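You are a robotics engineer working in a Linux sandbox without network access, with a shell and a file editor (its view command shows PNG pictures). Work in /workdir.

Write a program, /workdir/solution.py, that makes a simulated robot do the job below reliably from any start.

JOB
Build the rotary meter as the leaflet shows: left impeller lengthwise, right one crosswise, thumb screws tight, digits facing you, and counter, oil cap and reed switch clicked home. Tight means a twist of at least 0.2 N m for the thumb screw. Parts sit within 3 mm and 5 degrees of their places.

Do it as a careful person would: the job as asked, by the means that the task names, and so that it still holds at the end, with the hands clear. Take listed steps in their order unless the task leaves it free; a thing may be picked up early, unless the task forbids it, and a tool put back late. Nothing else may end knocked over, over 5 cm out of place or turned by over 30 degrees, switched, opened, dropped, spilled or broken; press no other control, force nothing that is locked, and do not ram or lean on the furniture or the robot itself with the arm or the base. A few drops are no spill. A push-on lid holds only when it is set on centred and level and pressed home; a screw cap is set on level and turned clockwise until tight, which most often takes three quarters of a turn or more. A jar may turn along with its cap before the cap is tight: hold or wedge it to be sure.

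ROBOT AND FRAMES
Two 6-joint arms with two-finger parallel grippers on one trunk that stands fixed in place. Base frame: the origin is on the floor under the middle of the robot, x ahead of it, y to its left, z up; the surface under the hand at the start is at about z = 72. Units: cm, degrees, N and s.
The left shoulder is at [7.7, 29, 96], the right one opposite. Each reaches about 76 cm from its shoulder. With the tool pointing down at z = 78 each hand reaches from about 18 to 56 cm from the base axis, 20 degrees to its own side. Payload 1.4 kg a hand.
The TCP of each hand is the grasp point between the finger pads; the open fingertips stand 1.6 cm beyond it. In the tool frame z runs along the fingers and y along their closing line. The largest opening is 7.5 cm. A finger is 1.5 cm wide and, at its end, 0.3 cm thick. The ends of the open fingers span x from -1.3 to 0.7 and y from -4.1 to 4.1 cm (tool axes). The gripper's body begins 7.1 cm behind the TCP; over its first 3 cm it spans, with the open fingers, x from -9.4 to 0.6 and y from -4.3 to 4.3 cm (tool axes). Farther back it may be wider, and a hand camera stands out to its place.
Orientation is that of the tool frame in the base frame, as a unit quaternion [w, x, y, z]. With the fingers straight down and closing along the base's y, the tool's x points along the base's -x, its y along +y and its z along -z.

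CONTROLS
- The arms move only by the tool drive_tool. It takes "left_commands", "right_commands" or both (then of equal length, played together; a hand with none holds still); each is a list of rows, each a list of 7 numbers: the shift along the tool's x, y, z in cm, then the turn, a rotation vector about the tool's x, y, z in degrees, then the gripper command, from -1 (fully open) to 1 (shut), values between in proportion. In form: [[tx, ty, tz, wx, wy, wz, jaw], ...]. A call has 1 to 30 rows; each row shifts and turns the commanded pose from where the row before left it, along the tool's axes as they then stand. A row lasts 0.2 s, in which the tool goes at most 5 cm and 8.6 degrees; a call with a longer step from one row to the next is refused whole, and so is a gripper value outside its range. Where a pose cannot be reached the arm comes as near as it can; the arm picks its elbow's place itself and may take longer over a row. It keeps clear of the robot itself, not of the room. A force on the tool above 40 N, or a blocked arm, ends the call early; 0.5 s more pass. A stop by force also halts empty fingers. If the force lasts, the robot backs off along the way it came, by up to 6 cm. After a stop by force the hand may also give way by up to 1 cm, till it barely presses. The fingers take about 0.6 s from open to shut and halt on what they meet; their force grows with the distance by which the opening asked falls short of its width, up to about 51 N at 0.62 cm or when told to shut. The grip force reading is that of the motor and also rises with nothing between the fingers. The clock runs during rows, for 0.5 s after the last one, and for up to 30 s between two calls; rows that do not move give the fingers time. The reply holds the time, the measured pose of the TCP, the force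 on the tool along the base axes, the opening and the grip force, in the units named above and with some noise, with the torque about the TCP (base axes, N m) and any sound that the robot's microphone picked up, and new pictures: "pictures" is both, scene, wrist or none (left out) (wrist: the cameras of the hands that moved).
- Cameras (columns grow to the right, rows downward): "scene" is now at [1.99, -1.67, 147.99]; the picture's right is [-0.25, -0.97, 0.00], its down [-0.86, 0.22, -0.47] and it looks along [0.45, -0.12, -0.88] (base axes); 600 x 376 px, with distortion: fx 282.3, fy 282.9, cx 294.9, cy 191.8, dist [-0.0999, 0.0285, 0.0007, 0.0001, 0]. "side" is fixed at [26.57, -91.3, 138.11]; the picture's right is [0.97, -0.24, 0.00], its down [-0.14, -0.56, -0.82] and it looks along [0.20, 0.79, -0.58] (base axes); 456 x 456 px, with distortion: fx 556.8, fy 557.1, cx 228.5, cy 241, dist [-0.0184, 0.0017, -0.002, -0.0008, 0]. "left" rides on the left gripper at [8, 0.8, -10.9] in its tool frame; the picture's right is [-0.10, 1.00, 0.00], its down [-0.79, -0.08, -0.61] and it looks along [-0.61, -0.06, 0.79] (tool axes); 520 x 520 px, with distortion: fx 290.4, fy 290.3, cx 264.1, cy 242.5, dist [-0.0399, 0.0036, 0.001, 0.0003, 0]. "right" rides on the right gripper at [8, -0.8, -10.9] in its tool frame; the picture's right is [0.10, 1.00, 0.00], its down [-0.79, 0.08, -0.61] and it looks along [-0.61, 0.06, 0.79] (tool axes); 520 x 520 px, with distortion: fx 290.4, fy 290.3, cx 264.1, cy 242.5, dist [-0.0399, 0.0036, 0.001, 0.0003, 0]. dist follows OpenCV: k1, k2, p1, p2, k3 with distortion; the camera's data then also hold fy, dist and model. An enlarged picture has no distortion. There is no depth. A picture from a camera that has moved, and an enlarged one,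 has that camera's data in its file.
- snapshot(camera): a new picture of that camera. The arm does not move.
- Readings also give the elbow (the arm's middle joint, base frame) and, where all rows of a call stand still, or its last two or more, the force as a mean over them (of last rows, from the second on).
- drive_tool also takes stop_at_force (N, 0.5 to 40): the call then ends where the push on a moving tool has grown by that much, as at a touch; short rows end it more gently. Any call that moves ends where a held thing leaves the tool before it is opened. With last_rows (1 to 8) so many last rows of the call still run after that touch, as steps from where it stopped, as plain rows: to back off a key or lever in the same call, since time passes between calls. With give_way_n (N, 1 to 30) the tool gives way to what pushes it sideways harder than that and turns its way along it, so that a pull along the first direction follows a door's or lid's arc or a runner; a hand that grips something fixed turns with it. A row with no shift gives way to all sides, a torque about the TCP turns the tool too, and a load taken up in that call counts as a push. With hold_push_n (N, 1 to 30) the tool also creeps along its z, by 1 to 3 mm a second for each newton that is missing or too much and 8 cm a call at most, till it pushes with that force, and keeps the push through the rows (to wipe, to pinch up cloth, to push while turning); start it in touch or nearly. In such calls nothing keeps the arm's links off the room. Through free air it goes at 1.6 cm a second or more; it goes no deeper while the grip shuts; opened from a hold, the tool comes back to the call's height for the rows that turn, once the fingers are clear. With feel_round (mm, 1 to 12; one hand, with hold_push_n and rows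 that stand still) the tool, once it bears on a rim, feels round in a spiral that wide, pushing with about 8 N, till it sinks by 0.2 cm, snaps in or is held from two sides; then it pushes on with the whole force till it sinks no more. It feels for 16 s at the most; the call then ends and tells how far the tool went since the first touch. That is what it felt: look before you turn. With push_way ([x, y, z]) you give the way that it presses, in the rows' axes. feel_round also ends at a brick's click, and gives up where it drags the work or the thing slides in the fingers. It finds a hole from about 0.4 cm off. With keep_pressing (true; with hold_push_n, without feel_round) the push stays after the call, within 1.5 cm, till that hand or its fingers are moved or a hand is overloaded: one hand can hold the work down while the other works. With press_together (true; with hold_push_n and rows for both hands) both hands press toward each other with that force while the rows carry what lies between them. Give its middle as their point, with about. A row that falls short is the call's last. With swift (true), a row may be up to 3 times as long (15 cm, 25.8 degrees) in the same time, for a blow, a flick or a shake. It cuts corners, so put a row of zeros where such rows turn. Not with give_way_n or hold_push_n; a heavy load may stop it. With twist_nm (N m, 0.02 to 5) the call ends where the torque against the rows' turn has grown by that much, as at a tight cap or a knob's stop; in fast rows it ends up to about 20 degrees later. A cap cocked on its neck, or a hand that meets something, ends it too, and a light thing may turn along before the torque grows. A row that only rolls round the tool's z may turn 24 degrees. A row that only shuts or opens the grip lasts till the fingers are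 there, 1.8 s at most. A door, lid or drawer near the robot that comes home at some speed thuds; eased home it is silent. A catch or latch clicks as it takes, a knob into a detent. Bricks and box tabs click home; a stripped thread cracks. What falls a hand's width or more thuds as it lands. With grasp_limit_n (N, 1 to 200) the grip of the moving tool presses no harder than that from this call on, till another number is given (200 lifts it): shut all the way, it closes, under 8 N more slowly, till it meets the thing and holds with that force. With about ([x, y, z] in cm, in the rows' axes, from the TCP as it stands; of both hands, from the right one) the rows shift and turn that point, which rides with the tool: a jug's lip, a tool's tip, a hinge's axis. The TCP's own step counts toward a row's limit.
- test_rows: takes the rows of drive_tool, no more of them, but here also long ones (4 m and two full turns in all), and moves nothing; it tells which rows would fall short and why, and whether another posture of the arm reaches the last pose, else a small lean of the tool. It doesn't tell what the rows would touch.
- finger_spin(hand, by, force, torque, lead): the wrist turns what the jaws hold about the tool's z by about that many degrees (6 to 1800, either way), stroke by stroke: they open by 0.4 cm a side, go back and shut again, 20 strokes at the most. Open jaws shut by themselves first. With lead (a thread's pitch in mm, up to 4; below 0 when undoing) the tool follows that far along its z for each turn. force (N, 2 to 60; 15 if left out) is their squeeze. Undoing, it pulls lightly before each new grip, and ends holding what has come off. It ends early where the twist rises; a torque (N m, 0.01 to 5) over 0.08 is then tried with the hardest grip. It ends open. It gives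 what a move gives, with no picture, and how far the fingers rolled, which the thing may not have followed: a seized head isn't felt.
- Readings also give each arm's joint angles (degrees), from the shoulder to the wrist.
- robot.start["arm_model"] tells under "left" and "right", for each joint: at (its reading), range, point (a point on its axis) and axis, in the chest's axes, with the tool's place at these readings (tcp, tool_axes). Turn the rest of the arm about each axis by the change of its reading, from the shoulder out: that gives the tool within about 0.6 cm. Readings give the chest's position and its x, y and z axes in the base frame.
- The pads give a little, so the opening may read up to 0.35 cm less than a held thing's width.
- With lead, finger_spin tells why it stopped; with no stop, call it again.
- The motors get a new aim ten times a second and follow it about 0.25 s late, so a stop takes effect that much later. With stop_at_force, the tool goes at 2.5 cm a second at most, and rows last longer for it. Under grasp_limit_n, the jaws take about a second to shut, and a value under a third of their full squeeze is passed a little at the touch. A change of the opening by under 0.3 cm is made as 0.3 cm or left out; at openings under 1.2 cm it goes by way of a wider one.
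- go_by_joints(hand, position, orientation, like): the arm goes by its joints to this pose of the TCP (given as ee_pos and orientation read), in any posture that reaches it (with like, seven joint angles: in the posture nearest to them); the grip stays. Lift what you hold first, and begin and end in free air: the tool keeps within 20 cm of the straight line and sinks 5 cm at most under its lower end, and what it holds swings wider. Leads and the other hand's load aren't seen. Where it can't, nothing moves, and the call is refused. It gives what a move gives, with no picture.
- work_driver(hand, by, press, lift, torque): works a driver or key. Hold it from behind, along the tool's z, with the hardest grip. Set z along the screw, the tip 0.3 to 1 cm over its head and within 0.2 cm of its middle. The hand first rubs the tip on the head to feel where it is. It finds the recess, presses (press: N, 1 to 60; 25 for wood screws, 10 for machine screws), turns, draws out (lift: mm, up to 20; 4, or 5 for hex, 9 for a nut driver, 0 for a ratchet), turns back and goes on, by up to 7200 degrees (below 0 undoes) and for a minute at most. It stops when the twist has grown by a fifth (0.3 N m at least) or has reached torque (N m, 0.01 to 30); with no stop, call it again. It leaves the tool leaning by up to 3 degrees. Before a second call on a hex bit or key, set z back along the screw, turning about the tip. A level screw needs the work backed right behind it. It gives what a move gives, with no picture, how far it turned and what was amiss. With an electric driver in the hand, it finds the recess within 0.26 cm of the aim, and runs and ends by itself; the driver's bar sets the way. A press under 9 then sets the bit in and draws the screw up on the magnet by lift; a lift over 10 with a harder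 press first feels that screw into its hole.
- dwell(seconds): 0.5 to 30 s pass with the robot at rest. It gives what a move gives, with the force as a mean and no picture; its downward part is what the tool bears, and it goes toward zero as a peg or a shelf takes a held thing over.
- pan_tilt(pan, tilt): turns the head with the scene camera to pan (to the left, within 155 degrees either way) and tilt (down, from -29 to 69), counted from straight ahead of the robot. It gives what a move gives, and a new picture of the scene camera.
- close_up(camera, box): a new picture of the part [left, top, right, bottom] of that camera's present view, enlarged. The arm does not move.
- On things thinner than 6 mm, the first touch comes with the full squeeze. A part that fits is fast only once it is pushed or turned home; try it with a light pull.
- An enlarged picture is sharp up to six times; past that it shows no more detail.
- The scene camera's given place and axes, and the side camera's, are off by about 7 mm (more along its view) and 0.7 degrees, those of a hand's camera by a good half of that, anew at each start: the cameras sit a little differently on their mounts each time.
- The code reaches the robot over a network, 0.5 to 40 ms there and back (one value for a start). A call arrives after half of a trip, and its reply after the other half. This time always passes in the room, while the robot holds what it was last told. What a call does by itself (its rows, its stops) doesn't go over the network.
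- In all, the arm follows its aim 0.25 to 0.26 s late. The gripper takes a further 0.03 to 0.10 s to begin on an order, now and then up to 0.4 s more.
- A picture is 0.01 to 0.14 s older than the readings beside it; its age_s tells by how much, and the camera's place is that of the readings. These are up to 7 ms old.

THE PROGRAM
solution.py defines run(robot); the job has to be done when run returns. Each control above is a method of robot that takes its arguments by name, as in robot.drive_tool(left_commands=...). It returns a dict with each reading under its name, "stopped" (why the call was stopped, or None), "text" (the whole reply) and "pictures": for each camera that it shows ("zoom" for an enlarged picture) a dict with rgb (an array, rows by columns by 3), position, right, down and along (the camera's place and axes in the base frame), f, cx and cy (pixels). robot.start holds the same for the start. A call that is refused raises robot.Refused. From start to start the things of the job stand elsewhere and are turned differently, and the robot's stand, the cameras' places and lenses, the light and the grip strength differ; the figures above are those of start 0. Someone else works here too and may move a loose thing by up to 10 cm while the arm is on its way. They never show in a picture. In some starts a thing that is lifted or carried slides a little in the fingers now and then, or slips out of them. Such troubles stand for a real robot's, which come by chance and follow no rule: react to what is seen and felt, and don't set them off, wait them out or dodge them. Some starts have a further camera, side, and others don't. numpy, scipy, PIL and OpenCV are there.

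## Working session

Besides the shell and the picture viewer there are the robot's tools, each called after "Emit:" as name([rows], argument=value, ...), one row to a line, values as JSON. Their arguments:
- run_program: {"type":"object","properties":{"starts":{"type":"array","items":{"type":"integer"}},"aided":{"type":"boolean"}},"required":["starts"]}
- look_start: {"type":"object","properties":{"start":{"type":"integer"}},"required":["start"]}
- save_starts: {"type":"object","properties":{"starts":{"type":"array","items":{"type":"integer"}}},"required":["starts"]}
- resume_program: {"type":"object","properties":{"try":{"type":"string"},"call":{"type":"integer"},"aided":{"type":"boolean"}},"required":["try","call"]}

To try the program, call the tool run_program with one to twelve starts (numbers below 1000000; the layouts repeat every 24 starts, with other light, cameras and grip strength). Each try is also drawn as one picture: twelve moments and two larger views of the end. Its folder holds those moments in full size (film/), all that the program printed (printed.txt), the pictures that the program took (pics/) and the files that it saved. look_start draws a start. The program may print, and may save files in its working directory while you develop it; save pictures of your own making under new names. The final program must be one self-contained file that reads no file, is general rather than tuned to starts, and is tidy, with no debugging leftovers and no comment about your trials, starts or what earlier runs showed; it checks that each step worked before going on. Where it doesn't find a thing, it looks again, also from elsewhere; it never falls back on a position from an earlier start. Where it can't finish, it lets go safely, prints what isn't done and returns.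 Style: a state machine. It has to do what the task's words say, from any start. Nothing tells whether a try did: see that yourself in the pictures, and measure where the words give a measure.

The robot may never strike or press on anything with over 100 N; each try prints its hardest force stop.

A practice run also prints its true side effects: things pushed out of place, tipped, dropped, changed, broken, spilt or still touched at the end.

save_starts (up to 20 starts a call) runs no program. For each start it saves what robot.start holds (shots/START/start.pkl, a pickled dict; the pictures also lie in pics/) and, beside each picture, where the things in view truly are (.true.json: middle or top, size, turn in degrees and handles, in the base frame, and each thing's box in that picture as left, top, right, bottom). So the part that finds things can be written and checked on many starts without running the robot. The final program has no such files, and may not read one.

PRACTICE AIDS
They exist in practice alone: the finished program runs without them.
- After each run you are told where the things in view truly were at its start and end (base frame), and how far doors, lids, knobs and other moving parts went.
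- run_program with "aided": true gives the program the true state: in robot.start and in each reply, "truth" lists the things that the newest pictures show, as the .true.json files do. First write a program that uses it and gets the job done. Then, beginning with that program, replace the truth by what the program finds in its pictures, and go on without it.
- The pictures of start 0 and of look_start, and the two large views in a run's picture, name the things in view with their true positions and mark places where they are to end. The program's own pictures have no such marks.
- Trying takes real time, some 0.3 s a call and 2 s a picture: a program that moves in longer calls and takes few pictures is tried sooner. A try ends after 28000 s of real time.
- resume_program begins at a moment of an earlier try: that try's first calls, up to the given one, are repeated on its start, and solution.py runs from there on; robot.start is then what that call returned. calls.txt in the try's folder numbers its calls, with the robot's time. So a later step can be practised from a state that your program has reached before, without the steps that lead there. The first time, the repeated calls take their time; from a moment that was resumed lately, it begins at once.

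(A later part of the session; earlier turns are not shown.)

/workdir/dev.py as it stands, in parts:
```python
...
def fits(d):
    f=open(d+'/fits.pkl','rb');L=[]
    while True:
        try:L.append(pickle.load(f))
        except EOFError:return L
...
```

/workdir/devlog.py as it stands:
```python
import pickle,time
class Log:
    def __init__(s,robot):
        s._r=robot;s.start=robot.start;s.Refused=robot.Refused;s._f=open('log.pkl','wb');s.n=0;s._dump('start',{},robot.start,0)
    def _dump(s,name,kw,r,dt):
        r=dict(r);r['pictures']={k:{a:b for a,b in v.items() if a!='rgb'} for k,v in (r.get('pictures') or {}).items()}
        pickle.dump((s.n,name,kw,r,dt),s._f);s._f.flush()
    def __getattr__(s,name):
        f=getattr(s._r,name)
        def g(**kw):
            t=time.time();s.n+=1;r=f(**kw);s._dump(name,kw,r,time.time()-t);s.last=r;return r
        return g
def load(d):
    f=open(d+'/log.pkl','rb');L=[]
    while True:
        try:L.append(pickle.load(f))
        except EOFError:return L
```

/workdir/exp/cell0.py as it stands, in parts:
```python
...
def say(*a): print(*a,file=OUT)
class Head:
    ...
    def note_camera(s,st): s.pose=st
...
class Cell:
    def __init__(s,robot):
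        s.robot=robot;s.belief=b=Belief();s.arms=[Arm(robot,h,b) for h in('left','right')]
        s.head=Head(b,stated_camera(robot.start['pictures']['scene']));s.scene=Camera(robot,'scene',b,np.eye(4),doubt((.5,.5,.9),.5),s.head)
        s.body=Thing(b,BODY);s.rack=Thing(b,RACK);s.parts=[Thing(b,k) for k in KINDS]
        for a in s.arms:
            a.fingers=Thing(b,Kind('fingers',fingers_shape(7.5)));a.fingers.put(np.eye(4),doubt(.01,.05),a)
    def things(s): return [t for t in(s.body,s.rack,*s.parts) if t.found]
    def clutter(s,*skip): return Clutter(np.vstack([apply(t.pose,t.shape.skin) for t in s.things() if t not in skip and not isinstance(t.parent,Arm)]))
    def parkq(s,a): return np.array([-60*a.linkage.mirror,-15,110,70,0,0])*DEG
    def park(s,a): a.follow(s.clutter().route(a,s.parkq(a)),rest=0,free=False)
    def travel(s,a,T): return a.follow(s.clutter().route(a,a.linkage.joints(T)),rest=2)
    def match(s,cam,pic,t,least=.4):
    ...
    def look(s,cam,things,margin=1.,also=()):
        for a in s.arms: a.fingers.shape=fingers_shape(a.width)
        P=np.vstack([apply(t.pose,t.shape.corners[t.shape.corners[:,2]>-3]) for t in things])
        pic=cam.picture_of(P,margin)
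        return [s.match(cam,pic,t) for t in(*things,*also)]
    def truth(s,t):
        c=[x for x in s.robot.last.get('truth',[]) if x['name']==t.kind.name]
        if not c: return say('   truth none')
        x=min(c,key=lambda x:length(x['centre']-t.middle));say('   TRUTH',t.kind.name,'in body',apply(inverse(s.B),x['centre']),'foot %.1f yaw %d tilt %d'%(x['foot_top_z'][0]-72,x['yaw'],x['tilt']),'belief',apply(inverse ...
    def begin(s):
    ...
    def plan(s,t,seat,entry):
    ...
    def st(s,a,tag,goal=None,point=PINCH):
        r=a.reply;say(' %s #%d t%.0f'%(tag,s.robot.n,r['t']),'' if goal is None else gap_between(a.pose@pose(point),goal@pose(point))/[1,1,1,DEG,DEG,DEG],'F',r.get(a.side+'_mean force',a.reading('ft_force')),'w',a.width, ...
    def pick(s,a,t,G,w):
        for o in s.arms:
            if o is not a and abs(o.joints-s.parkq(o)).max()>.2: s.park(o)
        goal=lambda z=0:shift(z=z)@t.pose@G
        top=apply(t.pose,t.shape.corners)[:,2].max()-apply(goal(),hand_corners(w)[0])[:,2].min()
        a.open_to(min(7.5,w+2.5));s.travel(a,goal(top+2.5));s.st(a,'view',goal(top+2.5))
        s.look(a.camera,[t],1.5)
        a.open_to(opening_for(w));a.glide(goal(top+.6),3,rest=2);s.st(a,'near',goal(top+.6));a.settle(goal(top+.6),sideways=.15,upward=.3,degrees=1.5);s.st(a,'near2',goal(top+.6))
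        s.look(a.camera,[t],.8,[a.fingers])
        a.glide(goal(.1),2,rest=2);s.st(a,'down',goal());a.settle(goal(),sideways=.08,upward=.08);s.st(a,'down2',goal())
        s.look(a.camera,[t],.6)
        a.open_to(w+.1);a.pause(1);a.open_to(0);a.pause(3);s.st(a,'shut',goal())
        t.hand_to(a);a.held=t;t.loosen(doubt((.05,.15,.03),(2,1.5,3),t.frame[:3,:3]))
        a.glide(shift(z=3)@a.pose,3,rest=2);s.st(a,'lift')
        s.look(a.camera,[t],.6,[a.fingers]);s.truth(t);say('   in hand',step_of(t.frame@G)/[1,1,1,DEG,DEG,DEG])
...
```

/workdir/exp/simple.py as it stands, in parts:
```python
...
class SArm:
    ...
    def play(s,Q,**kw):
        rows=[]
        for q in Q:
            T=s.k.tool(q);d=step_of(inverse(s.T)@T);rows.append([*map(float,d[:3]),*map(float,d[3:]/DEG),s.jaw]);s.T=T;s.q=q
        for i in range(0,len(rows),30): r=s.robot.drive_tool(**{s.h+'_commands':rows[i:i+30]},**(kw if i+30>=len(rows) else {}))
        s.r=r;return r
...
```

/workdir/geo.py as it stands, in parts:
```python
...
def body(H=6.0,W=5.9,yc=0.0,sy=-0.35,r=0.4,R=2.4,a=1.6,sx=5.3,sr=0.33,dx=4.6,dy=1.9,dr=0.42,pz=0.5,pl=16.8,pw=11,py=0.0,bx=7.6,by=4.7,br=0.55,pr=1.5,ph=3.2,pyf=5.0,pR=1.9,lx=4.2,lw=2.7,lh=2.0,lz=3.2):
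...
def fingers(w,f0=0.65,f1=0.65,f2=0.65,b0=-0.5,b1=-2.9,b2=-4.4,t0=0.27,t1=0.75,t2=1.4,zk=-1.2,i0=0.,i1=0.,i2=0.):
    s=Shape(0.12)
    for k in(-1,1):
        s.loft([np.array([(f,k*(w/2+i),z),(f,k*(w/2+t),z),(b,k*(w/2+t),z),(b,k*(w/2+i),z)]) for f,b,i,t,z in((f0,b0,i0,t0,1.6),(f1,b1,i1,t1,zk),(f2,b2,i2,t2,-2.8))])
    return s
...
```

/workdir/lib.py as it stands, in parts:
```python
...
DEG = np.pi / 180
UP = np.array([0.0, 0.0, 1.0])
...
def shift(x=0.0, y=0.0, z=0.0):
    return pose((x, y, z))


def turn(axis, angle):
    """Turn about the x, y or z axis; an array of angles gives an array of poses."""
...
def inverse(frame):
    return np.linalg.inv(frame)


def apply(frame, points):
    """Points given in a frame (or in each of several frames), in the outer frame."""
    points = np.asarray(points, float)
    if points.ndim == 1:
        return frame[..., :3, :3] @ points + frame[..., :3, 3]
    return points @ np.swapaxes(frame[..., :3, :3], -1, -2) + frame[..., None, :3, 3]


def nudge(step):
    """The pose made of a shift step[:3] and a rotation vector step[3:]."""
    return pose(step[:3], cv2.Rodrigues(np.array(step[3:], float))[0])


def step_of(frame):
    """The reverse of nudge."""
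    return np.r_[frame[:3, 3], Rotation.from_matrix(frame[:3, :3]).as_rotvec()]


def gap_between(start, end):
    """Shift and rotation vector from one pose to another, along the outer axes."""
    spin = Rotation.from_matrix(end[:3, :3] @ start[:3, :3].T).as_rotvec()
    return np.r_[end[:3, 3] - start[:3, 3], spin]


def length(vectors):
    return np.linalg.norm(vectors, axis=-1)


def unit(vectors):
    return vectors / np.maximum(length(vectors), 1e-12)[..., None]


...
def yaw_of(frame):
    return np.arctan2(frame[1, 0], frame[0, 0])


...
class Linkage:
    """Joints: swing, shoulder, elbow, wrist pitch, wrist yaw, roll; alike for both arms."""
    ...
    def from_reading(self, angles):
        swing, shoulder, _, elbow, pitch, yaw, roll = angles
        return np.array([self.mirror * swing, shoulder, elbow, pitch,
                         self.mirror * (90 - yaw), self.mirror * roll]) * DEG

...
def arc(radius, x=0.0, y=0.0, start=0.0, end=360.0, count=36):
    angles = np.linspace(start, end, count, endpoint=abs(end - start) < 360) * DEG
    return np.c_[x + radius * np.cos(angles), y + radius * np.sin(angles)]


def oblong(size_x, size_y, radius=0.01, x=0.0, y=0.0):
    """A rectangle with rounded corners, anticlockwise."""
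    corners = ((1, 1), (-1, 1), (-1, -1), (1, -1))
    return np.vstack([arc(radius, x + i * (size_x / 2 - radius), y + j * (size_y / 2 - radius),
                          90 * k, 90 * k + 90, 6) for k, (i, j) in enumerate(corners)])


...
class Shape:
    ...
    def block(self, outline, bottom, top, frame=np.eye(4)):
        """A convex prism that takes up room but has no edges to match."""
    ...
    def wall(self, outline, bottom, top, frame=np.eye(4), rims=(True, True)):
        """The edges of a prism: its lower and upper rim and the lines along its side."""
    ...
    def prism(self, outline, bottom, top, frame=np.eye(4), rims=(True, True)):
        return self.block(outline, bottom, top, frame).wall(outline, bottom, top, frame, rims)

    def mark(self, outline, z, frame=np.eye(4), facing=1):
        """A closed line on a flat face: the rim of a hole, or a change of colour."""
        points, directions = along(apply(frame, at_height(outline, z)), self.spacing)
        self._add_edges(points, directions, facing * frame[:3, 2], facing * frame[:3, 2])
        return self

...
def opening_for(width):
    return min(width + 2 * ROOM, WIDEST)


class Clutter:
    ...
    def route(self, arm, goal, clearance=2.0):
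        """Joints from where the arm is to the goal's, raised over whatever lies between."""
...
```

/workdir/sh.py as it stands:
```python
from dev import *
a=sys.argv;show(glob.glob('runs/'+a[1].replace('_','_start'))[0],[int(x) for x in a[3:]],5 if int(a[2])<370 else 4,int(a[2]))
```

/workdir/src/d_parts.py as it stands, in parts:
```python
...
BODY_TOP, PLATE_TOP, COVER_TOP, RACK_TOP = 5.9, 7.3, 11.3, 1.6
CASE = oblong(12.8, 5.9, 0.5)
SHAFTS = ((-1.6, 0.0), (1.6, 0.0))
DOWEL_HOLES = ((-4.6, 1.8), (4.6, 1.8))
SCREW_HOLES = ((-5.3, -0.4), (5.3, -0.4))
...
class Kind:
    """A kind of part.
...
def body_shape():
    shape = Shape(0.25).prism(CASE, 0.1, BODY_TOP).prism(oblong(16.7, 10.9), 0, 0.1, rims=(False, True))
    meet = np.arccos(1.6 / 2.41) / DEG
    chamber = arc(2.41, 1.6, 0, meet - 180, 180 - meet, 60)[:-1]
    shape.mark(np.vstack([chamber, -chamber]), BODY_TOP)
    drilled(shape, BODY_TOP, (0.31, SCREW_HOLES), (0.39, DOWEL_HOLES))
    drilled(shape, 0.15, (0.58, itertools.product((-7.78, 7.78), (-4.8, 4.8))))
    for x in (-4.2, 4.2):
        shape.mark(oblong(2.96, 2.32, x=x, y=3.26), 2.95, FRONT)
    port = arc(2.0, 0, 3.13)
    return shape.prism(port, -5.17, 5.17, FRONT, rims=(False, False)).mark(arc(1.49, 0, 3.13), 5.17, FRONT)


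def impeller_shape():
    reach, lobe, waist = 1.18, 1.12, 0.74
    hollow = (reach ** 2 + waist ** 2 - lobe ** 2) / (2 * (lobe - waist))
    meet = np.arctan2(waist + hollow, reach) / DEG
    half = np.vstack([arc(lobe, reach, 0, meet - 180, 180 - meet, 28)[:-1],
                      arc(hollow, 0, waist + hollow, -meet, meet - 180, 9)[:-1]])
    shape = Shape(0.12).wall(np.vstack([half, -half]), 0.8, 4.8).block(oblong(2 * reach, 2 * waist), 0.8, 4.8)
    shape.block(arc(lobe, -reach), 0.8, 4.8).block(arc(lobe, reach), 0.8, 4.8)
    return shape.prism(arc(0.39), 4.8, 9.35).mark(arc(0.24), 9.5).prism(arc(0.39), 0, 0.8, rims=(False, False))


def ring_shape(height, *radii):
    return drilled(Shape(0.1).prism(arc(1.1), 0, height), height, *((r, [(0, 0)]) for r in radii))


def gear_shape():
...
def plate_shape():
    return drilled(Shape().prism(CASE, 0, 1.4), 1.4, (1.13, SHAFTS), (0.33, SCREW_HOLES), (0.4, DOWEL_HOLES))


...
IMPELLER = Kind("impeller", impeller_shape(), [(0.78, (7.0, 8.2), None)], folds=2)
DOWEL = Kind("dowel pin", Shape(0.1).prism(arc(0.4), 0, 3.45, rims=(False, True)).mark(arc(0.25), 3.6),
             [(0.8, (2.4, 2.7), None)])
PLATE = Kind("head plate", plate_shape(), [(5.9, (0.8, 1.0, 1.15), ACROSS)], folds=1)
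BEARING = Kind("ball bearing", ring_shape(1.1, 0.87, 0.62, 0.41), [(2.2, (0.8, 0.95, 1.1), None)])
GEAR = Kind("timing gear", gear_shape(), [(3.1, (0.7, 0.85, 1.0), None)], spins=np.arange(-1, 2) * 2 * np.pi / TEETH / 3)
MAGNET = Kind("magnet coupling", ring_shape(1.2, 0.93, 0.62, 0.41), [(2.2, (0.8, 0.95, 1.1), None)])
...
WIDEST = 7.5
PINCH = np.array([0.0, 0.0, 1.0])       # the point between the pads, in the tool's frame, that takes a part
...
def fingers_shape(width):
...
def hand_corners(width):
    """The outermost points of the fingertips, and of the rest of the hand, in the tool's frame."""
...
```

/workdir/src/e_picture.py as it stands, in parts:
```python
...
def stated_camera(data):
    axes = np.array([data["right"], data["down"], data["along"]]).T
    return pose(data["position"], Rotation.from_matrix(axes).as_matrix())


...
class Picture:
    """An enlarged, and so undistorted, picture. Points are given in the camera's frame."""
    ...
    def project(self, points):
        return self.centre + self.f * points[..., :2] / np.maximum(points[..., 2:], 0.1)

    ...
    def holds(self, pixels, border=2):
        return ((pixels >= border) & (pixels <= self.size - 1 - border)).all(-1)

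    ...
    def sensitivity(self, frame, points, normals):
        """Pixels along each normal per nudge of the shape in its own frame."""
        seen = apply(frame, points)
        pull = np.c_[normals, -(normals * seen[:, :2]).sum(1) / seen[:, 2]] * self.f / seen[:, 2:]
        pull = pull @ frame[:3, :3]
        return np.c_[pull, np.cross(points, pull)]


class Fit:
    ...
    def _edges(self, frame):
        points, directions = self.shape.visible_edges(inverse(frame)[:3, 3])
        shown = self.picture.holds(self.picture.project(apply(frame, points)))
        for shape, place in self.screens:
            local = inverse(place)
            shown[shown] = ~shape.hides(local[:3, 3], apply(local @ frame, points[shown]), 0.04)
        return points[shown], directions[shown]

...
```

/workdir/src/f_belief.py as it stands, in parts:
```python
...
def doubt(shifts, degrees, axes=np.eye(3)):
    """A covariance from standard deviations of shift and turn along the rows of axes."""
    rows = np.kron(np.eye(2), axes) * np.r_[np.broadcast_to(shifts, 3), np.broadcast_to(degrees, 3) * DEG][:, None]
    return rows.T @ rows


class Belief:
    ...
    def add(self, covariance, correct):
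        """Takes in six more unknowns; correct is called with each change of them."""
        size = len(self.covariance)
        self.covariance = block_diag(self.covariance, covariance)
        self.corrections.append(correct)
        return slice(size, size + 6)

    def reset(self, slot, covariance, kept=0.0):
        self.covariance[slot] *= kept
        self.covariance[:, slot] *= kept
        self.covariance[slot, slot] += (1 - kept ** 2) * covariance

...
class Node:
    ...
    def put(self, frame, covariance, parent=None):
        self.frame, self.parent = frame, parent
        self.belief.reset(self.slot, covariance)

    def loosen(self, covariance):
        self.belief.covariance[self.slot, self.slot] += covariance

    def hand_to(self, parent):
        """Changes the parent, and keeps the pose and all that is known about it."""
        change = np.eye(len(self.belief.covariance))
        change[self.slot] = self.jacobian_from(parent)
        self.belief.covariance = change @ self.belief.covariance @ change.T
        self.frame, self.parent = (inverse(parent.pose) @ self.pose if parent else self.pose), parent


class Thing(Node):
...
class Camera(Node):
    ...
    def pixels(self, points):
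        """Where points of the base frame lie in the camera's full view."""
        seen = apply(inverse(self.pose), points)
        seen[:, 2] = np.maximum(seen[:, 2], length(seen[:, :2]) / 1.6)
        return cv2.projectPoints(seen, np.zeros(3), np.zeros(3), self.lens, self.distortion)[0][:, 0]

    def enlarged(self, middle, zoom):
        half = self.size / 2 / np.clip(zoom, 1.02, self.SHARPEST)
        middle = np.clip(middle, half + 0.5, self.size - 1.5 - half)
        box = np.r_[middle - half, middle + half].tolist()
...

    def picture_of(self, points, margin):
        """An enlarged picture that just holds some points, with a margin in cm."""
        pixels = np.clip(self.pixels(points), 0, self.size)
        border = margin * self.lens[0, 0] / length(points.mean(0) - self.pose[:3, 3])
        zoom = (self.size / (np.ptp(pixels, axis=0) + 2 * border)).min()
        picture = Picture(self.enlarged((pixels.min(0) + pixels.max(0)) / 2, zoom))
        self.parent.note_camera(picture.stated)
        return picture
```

```bash
cd /workdir
python3 - <<'E'
s=open('src/d_parts.py').read()
a=s.index('def impeller_shape');b=s.index('def ring_shape')
s=s[:a]+'''def impeller_shape():
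    roll = np.exp(1j * np.linspace(0, np.pi / 2, 20, endpoint=False))
    lobe, waist = 5 * roll - roll ** 5, 1j * (3 * roll + roll ** -3)[::2]
    cycloid = np.r_[lobe, waist, -lobe, -waist] * 0.387 * np.exp(-1j * np.pi / 4)
    outline = np.c_[cycloid.real, cycloid.imag]
    shape = Shape(0.12).wall(outline - 0.028 * unit(outline), 0.8, 4.87).block(oblong(2.4, 1.5), 0.8, 4.87)
    shape.block(arc(1.1, -1.2), 0.8, 4.87).block(arc(1.1, 1.2), 0.8, 4.87)
    return shape.prism(arc(0.39), 4.87, 9.35).mark(arc(0.25), 9.5).prism(arc(0.39), 0, 0.8, rims=(False, False))


def dowel_shape():
    return Shape(0.1).prism(arc(0.4), 0.15, 3.45).block(arc(0.25), 0, 3.6).mark(arc(0.25), 3.6)


'''+s[b:]
s=s.replace('''Shape(0.1).prism(arc(0.4), 0, 3.45, rims=(False, True)).mark(arc(0.25), 3.6),
             [''','dowel_shape(), [')
s=s.replace('CASE = oblong(12.8, 5.9, 0.5)','CASE = oblong(12.8, 5.9, 0.45)').replace('(1.13, SHAFTS), (0.33, SCREW_HOLES), (0.4, DOWEL_HOLES)','(1.14, SHAFTS), (0.36, SCREW_HOLES), (0.43, DOWEL_HOLES)').replace('oblong(2.96, 2.32, x=x, y=3.26)','oblong(2.9, 2.3, x=x, y=3.24)').replace('(-4.2, 4.2)','(-4.18, 4.18)').replace('oblong(16.7, 10.9)','oblong(16.7, 10.93)')
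open('src/d_parts.py','w').write(s)
s=open('src/e_picture.py').read()
s=s.replace('''        shown = self.picture.holds(self.picture.project(apply(frame, points)))
''','''        seen = apply(frame, points)
        shown = self.picture.holds(self.picture.project(seen))
        seen -= 0.2 * unit(seen)
''').replace('apply(local @ frame, points[shown])','apply(local, seen[shown])')
open('src/e_picture.py','w').write(s)
s=open('src/f_belief.py').read()
s=s.replace('''        picture = Picture(self.enlarged((pixels.min(0) + pixels.max(0)) / 2, zoom))
        self.parent.note_camera(picture.stated)
        return picture
''','''        return Picture(self.enlarged((pixels.min(0) + pixels.max(0)) / 2, zoom))
''')
open('src/f_belief.py','w').write(s)
E
cat > src/g_arm.py <<'E'
# ---------------------------------------------------------------------------
# Driving an arm whose soft joints trail their aims by a band of friction
# ---------------------------------------------------------------------------

def eased(count):
    """Shares of a way, from just after 0 to 1, with a soft start and end."""
    return (1 - np.cos(np.linspace(0, np.pi, int(count) + 2)[1:])) / 2


def between(start, end, shares):
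    gap = gap_between(start, end)
    return np.array([pose(start[:3, 3] + share * gap[:3], nudge(share * gap)[:3, :3] @ start[:3, :3])
                     for share in shares])


class Arm:
    """q holds the joints as the motors read them; joints and pose are where they are believed to be.

    Swing and elbow break loose with a jerk, so fine moves are left to the shoulder and the wrist.
    """

    SHOULDER, FINE, FINE_WITH_ROLL = [1], [1, 3, 4], [1, 3, 4, 5]
    HALF_BAND = np.array([0.42, 1.8, 1.1, 1.0, 1.05, 0.8]) * DEG
    SAG = np.array([0.0, -0.3, -0.2, -0.1, 0.0, 0.0]) * DEG
    FLEX = 0.07
    BACKLASH = np.array([0.06, 0, 0, 0, 0.06, 0.05]) * DEG
    STIFFNESS = np.array([8000, 8000, 8000, 1000, 1000, 1000])       # N cm per radian
    PLAY = np.diag((np.array([0.1, 0.12, 0.15, 0.2, 0.15, 0.2]) * DEG) ** 2)
    ROW_SHIFT, ROW_TURN, MOST_ROWS = 4.9, 8.4 * DEG, 30

    def __init__(self, robot, side, belief):
        self.robot, self.side, self.belief = robot, side, belief
        self.linkage = Linkage(robot.start, side)
        self.reply = robot.start
        self.q = self.aim = self._read_joints()
        self.lag = np.array([self.SAG - self.HALF_BAND, self.SAG + self.HALF_BAND])
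        self.forward = np.zeros(6, int)
        self.jaw = -1.0
        self.held = None
        self.offsets, self.play = np.zeros(6), np.zeros(6)
        self.offset_slot = belief.add(np.eye(6) * (1.6 * DEG) ** 2, self.offsets.__iadd__)
        self.play_slot = belief.add(self.PLAY, self.play.__iadd__)
        mount = inverse(self.linkage.tool(self.q)) @ stated_camera(robot.start["pictures"][side])
        self.camera = Camera(robot, side, belief, mount, doubt((0.35, 0.35, 0.45), 0.4), self)
        self.fingers = Thing(belief, Kind("fingers", fingers_shape(WIDEST)))
        self.fingers.put(np.eye(4), doubt(0.01, 0.05), self)

    def reading(self, name):
        return self.reply[f"{self.side}_{name}"]

    def _read_joints(self):
        """The joint readings, refined by the finer reading of the tool's position."""
        q = self.linkage.from_reading(self.reading("joint angles"))
        rows = self.linkage.jacobian(q)[:3]
        miss = self.reading("ee_pos") - self.linkage.tool(q)[:3, 3]
        return q + rows.T @ np.linalg.solve(rows @ rows.T + 400 * np.eye(3), miss)

    @property
    def width(self):
        return self.reading("width")

    @property
    def joints(self):
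        slack = self.FLEX * (self.aim - self.q - self.SAG) + self.BACKLASH * (2 * self.forward - 1)
        return self.q + self.offsets + self.play - slack

    @property
    def pose(self):
        return self.linkage.tool(self.joints)

    def jacobian(self):
        rows = np.zeros((6, len(self.belief.covariance)))
        rows[:, self.offset_slot] = rows[:, self.play_slot] = self.linkage.jacobian(
            self.joints, inverse(self.pose)[:3, 3])
        return rows

    def _note(self, reply):
        self.reply, before = reply, self.q
        self.q = self._read_joints()
        kept = np.exp(-np.sqrt(max(abs(self.q - before).max() - 0.1 * DEG, 0) / (40 * DEG)))
        self.belief.reset(self.play_slot, self.PLAY, kept)
        self.play *= kept

    def send(self, aims, **options):
        """Commands a row of joint aims. Tells whether all of them were played."""
        places = [self.linkage.tool(self.aim)]
        for goal in self.linkage.tool(aims):
            gap = gap_between(places[-1], goal)
            parts = 1 + int(max(length(gap[:3]) / self.ROW_SHIFT, length(gap[3:]) / self.ROW_TURN))
            places.extend(between(places[-1], goal, np.arange(1, parts + 1) / parts))
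        steps = [step_of(inverse(a) @ b) for a, b in zip(places, places[1:])]
        rows = [np.r_[step[:3], step[3:] / DEG, self.jaw].tolist() for step in steps]
        self.aim = aims[-1]
        for first in range(0, len(rows), self.MOST_ROWS):
            commands = {f"{self.side}_commands": rows[first:first + self.MOST_ROWS]}
            self._note(self.robot.drive_tool(**commands, **options))
            if self.reply["stopped"]:
                self.aim = self.q
                return False
        return True

    def anchor(self):
        """In free air: makes sure of the commanded pose, which a stopped call leaves unknown."""
        self.aim = np.clip(self.q, self.linkage.LOW, self.linkage.HIGH)
        tool = self.linkage.tool(self.aim)
        quaternion = np.roll(Rotation.from_matrix(tool[:3, :3]).as_quat(), 1)
        self._note(self.robot.go_by_joints(hand=self.side, position=tool[:3, 3].tolist(),
                                           orientation=quaternion.tolist()))

    def follow(self, path, rest=2, free=True, **options):
        """Takes the joints along a path, each led by its lag.

        In free air the lags are learned anew and then taken off, so that no joint creeps on.
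        """
        start, reached, aim, aims = self.q, self.joints, self.aim, []
        joints, asked = np.arange(6), np.zeros(6, bool)
        for goal in path:
            moves = abs(goal - reached) > 0.06 * DEG
            self.forward = np.where(moves, goal > reached, self.forward)
            lead = self.lag[self.forward, joints] + self.BACKLASH * (2 * self.forward - 1)
            aim = np.where(moves, goal - self.offsets - self.play + lead, aim)
            reached, asked = np.where(moves, goal, reached), asked | moves
            aims.append(aim)
        meant = np.where(asked, aim - self.lag[self.forward, joints], start)
        done = self.send(aims + [aim] * rest + [meant + self.SAG] * free, **options)
        if done and free and rest:
            self.lag[self.forward, joints] += np.where(abs(meant - start) < 8 * DEG, 0.75, 0.2) * asked * (meant - self.q)
            self.lag = np.clip(self.lag - self.SAG, [[-1.9], [0.3]] * self.HALF_BAND,
                               [[-0.3], [1.9]] * self.HALF_BAND) + self.SAG
        return done

    def solve(self, goal, point, used, start=None):
        """Joints that bring a point of the tool to its place at a goal, moving only the used ones."""
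        q = np.array(self.joints if start is None else start)
        weights = np.array([1, 1, 1, 0, 0, 10 * (5 in used)])
        for _ in range(4):
            miss = gap_between(self.linkage.tool(q) @ pose(point), goal @ pose(point))
            q[used] += np.linalg.lstsq(weights[:, None] * self.linkage.jacobian(q, point)[:, used], weights * miss)[0]
        return q

    def glide(self, goal, speed, **options):
        """Goes straight to a pose, at a mean speed in cm/s."""
        gap = gap_between(self.pose, goal)
        seconds = max(length(gap[:3]), 12 * length(gap[3:])) / speed
        return self.follow(self.linkage.joints(between(self.pose, goal, eased(seconds / 0.2))), **options)

    def ease(self, *goals, **options):
        """Makes a short move through some joint positions."""
        stops = [self.joints, *goals]
        return self.follow([a + share * (b - a) for a, b in zip(stops, stops[1:])
                            for share in eased(1 + abs(b - a).max() / (0.9 * DEG))], **options)

    def press(self, force, point, shake=0.0):
        """Pushes down with a point of the tool, with so many newtons; shake pushes round sideways too."""
        angles = np.linspace(0, 4 * np.pi, 16)
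        shares = np.r_[0.2, 0.4, 0.6, 0.8, np.ones(len(angles) * bool(shake) + 3)]
        forces = -force * np.outer(shares, UP)
        if shake:
            forces[4:-3, :2] = shake * np.c_[np.cos(angles), np.sin(angles)]
        strain = forces @ self.linkage.jacobian(self.joints, point)[:3] / self.STIFFNESS
        return self.send(self.q + self.SAG + strain + self.HALF_BAND * np.tanh(strain / (0.5 * self.HALF_BAND)))

    def relax(self, rows=2, **options):
        return self.send(np.linspace(self.aim, self.q + self.SAG, rows + 1)[1:], **options)

    def open_to(self, width):
        """Sets the opening that the next rows will ask for."""
        self.jaw = float(1 - 2 * np.clip(width / WIDEST, 0, 1))


E
python3 - <<'E'
s=open('exp/cell0.py').read()
s=s.replace('''        for a in s.arms:
            a.fingers=Thing(b,Kind('fingers',fingers_shape(7.5)));a.fingers.put(np.eye(4),doubt(.01,.05),a)
''','')
s=s.replace("def travel(s,a,T): return a.follow(s.clutter().route(a,a.linkage.joints(T)),rest=2)","def travel(s,a,T): return a.follow(s.clutter().route(a,a.linkage.joints(T) if T.ndim==2 else T),rest=2)")
s=s[:s.index('    def pick(')]+'''    def above(s,a,goal,point,rise): return a.solve(shift(z=rise)@goal,point,a.FINE,a.linkage.joints(goal))
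    def square(s,a,goal,point,rise,used,tol=1.0):
        for i in range(3):
            e=gap_between(a.linkage.tool(a.solve(goal,point,used)),goal)/DEG
            if length(e[3:5])<tol and (5 in used or abs(e[5])<4): break
            say('   square',e[3:]);a.ease(s.above(a,goal,point,rise))
    def trim(s,a,goal,point,used,tol):
        for i in range(6):
            q=a.solve(goal,point,used);T=a.linkage.tool(a.solve(goal,point,a.SHOULDER));e=gap_between(T@pose(point),goal@pose(point))
            say('   arc',e/[1,1,1,DEG,DEG,DEG])
            if length(e[:3])<tol and(5 not in used or abs(e[5])<.6*DEG) or i==5: return i
            q[1]=a.joints[1];a.follow([q])
    def onarc(s,a,goal,point,used,rise):
        q=a.solve(goal,point,used);q[1]+=rise/a.linkage.jacobian(q,point)[2,1];return q
    def pick(s,a,t,G,w):
        for o in s.arms:
            if o is not a and abs(o.joints-s.parkq(o)).max()>.2: s.park(o)
        goal=lambda z=0:shift(z=z)@t.pose@G;used=a.FINE_WITH_ROLL if t.kind.grips[0][2] else a.FINE
        top=apply(t.pose,t.shape.corners)[:,2].max()-apply(goal(),hand_corners(w)[0])[:,2].min()
        a.open_to(min(7.5,w+2.5));s.travel(a,s.above(a,goal(),PINCH,top+2.2));s.st(a,'view',goal(top+2.2))
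        s.look(a.camera,[t],1.5)
        a.open_to(opening_for(w));s.square(a,goal(),PINCH,top+1.5,used,1.5)
        a.ease(a.solve(goal(top+.5),PINCH,used));s.st(a,'near',goal(top+.5))
        s.look(a.camera,[t],.8,[a.fingers])
        a.ease(s.onarc(a,goal(),PINCH,used,.4));s.st(a,'down',goal());s.look(a.camera,[t],.6);s.trim(a,goal(),PINCH,used,.1)
        for i in range(3):
            if gap_between(a.pose,goal())[2]>-.1: break
            a.ease(a.solve(goal(),PINCH,a.SHOULDER));s.st(a,'dip',goal())
        a.open_to(0);a.relax(1,grasp_limit_n=200);s.st(a,'shut',goal())
        t.hand_to(a);a.held=t;t.loosen(doubt((.05,.15,.03),(2,1.5,3),t.frame[:3,:3]))
        a.ease(a.solve(shift(z=2.5)@a.pose,t.frame[:3,3],a.FINE));s.st(a,'lift')
        s.look(a.camera,[t],.6,[a.fingers]);s.truth(t);say('   in hand',step_of(t.frame@G)/[1,1,1,DEG,DEG,DEG])
    def place(s,a,t,seat,entry,refs,push):
        goal=lambda z:shift(z=z)@seat()@inverse(t.frame);used=a.FINE_WITH_ROLL if t.kind.folds else a.FINE
        P=lambda:apply(t.frame,(0,0,.8*(t.kind is IMPELLER)));H=lambda:apply(inverse(seat()),t.pose[:3,3])[2]
        up=2.2+.8*(t.kind is IMPELLER)
        s.travel(a,s.above(a,goal(entry),P(),up));s.st(a,'hover',goal(entry+up),P());t.loosen(doubt(.05,.5));s.look(a.camera,refs,1.,[t])
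        s.square(a,goal(entry),P(),up-.5,used)
        for attempt in range(4):
            a.ease(s.onarc(a,goal(entry),P(),used,.55));s.st(a,'low',goal(entry+.55),P())
            s.look(a.camera,[t],.5)
            for i in range(3):
                s.look(a.camera,refs,.5)
                if not s.trim(a,goal(entry),P(),used,.07 if i==0 else .09): break
            s.truth(t)
            a.ease(a.solve(goal(entry),P(),a.SHOULDER),a.solve(goal(entry-.8),P(),a.FINE),free=False);s.st(a,'DIP',goal(entry),P())
            if H()<entry-.3: break
            s.look(a.camera,refs,.5,[t]);s.truth(t);s.st(a,'BLOCKED',goal(entry),P())
        if entry>1.7: a.glide(goal(-.3),1.6,free=False)
        else: a.ease(a.solve(goal(-.3),P(),a.FINE),free=False)
        s.st(a,'in',goal(0),P());s.truth(t)
        if H()>.2: a.press(5,P(),2);s.st(a,'shake',goal(0),P());s.truth(t)
        for f in push:
            a.press(f,P());s.st(a,'press %d'%f,goal(0),P());s.truth(t)
        a.relax();s.st(a,'relax',goal(0),P())
    def release(s,a,t,w,refs):
        t.hand_to(s.body);a.held=None;t.built=True
        a.open_to(max(1.7,w+.9));a.relax(1);s.st(a,'open');t.loosen(doubt(.1,1.5))
        top=apply(t.pose,t.shape.corners)[:,2].max()-apply(a.pose,hand_corners(w)[0])[:,2].min()
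        a.ease(a.solve(shift(z=top+1)@a.pose,PINCH,a.FINE));s.look(a.camera,refs+[t],.5);s.truth(t)
'''
s=s.replace("'belief',apply(inverse(s.body.pose),t.middle))","'belief',apply(inverse(s.body.pose),t.middle),'yaw %.1f'%(yaw_of(s.B@inverse(s.body.pose)@t.pose)/DEG))")
open('exp/cell0.py','w').write(s)
E
cat > exp/e6.py <<'E'
def run(robot):
    robot=Log(robot);c=Cell(robot);c.begin()
    steps=[(IMPELLER,shift(-1.6,0,.9),4.2,[5]),(IMPELLER,shift(1.6,0,.9)@turn('z',90*DEG),4.2,[5]),(DOWEL,shift(-4.6,1.8,4.7),1.2,[10,20]),(DOWEL,shift(4.6,1.8,4.7),1.2,[10,20]),(PLATE,shift(0,0,5.9),4.5,[10]),
      (BEARING,shift(-1.6,0,6.6),3.8,[10,20]),(BEARING,shift(1.6,0,6.6),3.8,[15]),(GEAR,shift(-1.6,0,7.7),2.7,[10]),(GEAR,shift(1.6,0,7.7),2.7,[10]),(MAGNET,shift(-1.6,0,9.1),1.3,[10])]
    for kind,S,entry,push in steps:
        P=[(c.plan(t,c.body.pose@S,entry),t) for t in c.parts if t.kind is kind and t.found and not t.built]
        if not P: continue
        p,t=min(P,key=lambda p:p[0][0])
        if len(p)==1: say('NOPLAN',kind.name);break
        _,a,G,w,spin=p;refs=[c.body]+[o for o in c.parts if o.built and o.kind is PLATE]
        c.pick(a,t,G,w);c.place(a,t,lambda:c.body.pose@S@spin,entry,refs,push);c.release(a,t,w,refs)
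    c.park(a)
E
python3 build.py devlog.py exp/simple.py exp/cell0.py exp/e6.py
```

```text
(no output)
```

Emit:
run_program(starts=[0,21], aided=true)

```text
start 0: the program ran to its end; ended at 496 s after 321 calls; force stops 0; side effects: none; picture: runs/013_start0/film.png
truly, at the start (base frame, cm): impeller middle [55.5, 15.0, 77.6], turned -65.0 degrees; dowel pin middle [41.5, 16.0, 74.2], turned -90.0 degrees; ball bearing middle [64.5, 17.8, 72.6], turned -167.0 degrees; timing gear middle [28.4, -3.6, 72.7], turned 30.0 degrees; impeller middle [55.5, 6.0, 77.6], turned -125.0 degrees; dowel pin middle [41.5, 10.5, 74.2], turned -90.0 degrees; ball bearing middle [28.6, 16.5, 72.6], turned 9.0 degrees; timing gear middle [34.8, 16.7, 72.7], turned -134.0 degrees; head plate middle [52.8, -30.2, 72.7], turned -105.0 degrees; magnet coupling middle [56.5, 0.0, 72.6], turned -107.0 degrees; gear cover middle [38.9, -30.9, 74.4], turned 86.0 degrees; thumb screw middle [48.1, 14.8, 76.6], turned -90.0 degrees; thumb screw middle [48.4, 1.4, 73.5], turned 74.0 degrees; oil cap middle [29.6, -14.9, 72.9], turned 25.0 degrees; counter middle [30.8, -41.9, 73.8], turned -8.0 degrees; reed switch middle [40.5, 1.7, 74.0], turned -144.0 degrees
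truly, at the end (base frame, cm): impeller middle [46.5, -8.9, 77.7], turned -92.0 degrees; dowel pin middle [48.3, -15.1, 78.5], turned -111.0 degrees; ball bearing middle [46.5, -12.1, 79.2], turned 133.0 degrees; timing gear middle [74.0, -42.0, 72.7], turned 176.0 degrees; impeller middle [46.5, -12.1, 77.7], turned 180.0 degrees; dowel pin middle [48.3, -5.9, 78.5], turned -140.0 degrees; ball bearing middle [46.5, -8.9, 79.2], turned 30.0 degrees; timing gear middle [35.3, 17.2, 72.7], turned -140.0 degrees; head plate middle [46.6, -10.4, 78.6], turned -90.0 degrees; magnet coupling middle [56.5, 0.0, 72.6], turned -107.0 degrees; gear cover middle [38.9, -30.9, 74.4], turned 86.0 degrees; thumb screw middle [48.1, 14.8, 76.6], turned -90.0 degrees; thumb screw middle [48.4, 1.4, 73.5], turned 74.0 degrees; oil cap middle [29.6, -14.9, 72.9], turned 25.0 degrees; counter middle [30.8, -41.9, 73.8], turned -8.0 degrees; reed switch middle [40.5, 1.7, 74.0], turned -144.0 degrees

start 21: the program ran to its end; ended at 423 s after 289 calls; force stops 0; side effects: none; picture: runs/013_start21/film.png
truly, at the start (base frame, cm): impeller middle [55.5, 15.0, 77.6], turned -65.0 degrees; dowel pin middle [41.5, 16.0, 74.2], turned -90.0 degrees; ball bearing middle [34.8, 17.7, 72.6], turned 132.0 degrees; timing gear middle [37.1, -9.9, 72.7], turned -95.0 degrees; impeller middle [57.7, -9.8, 76.7], turned -169.0 degrees; dowel pin middle [41.5, 10.5, 74.2], turned -90.0 degrees; ball bearing middle [32.2, -20.5, 72.6], turned 175.0 degrees; timing gear middle [57.6, -3.8, 72.7], turned 45.0 degrees; head plate middle [56.6, -30.5, 72.7], turned -106.0 degrees; magnet coupling middle [28.3, -0.4, 72.6], turned 96.0 degrees; gear cover middle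 [35.6, -39.1, 74.4], turned -105.0 degrees; thumb screw middle [48.1, 14.8, 76.6], turned -90.0 degrees; thumb screw middle [48.1, 5.8, 76.6], turned -90.0 degrees; oil cap middle [36.2, -18.3, 72.9], turned -31.0 degrees; counter middle [38.5, -26.4, 73.8], turned 162.0 degrees; reed switch middle [47.1, 0.9, 74.0], turned -164.0 degrees
truly, at the end (base frame, cm): impeller middle [47.7, -17.8, 79.0], turned -155.0 degrees; dowel pin middle [51.5, -14.7, 72.5], turned -117.0 degrees; ball bearing middle [34.8, 17.7, 72.6], turned 132.0 degrees; timing gear middle [37.1, -9.9, 72.7], turned -95.0 degrees; impeller middle [45.2, -12.0, 77.5], turned -93.0 degrees; dowel pin middle [48.3, -5.9, 78.5], turned -110.0 degrees; ball bearing middle [32.2, -20.5, 72.6], turned 175.0 degrees; timing gear middle [57.6, -3.8, 72.7], turned 45.0 degrees; head plate middle [46.5, -11.0, 80.9], turned -90.0 degrees; magnet coupling middle [28.3, -0.4, 72.6], turned 96.0 degrees; gear cover middle [35.6, -39.1, 74.4], turned -105.0 degrees; thumb screw middle [48.1, 14.8, 76.6], turned -90.0 degrees; thumb screw middle [48.1, 5.8, 76.6], turned -90.0 degrees; oil cap middle [36.2, -18.3, 72.9], turned -31.0 degrees; counter middle [38.5, -26.4, 73.8], turned 162.0 degrees; reed switch middle [47.1, 0.9, 74.0], turned -164.0 degrees
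```

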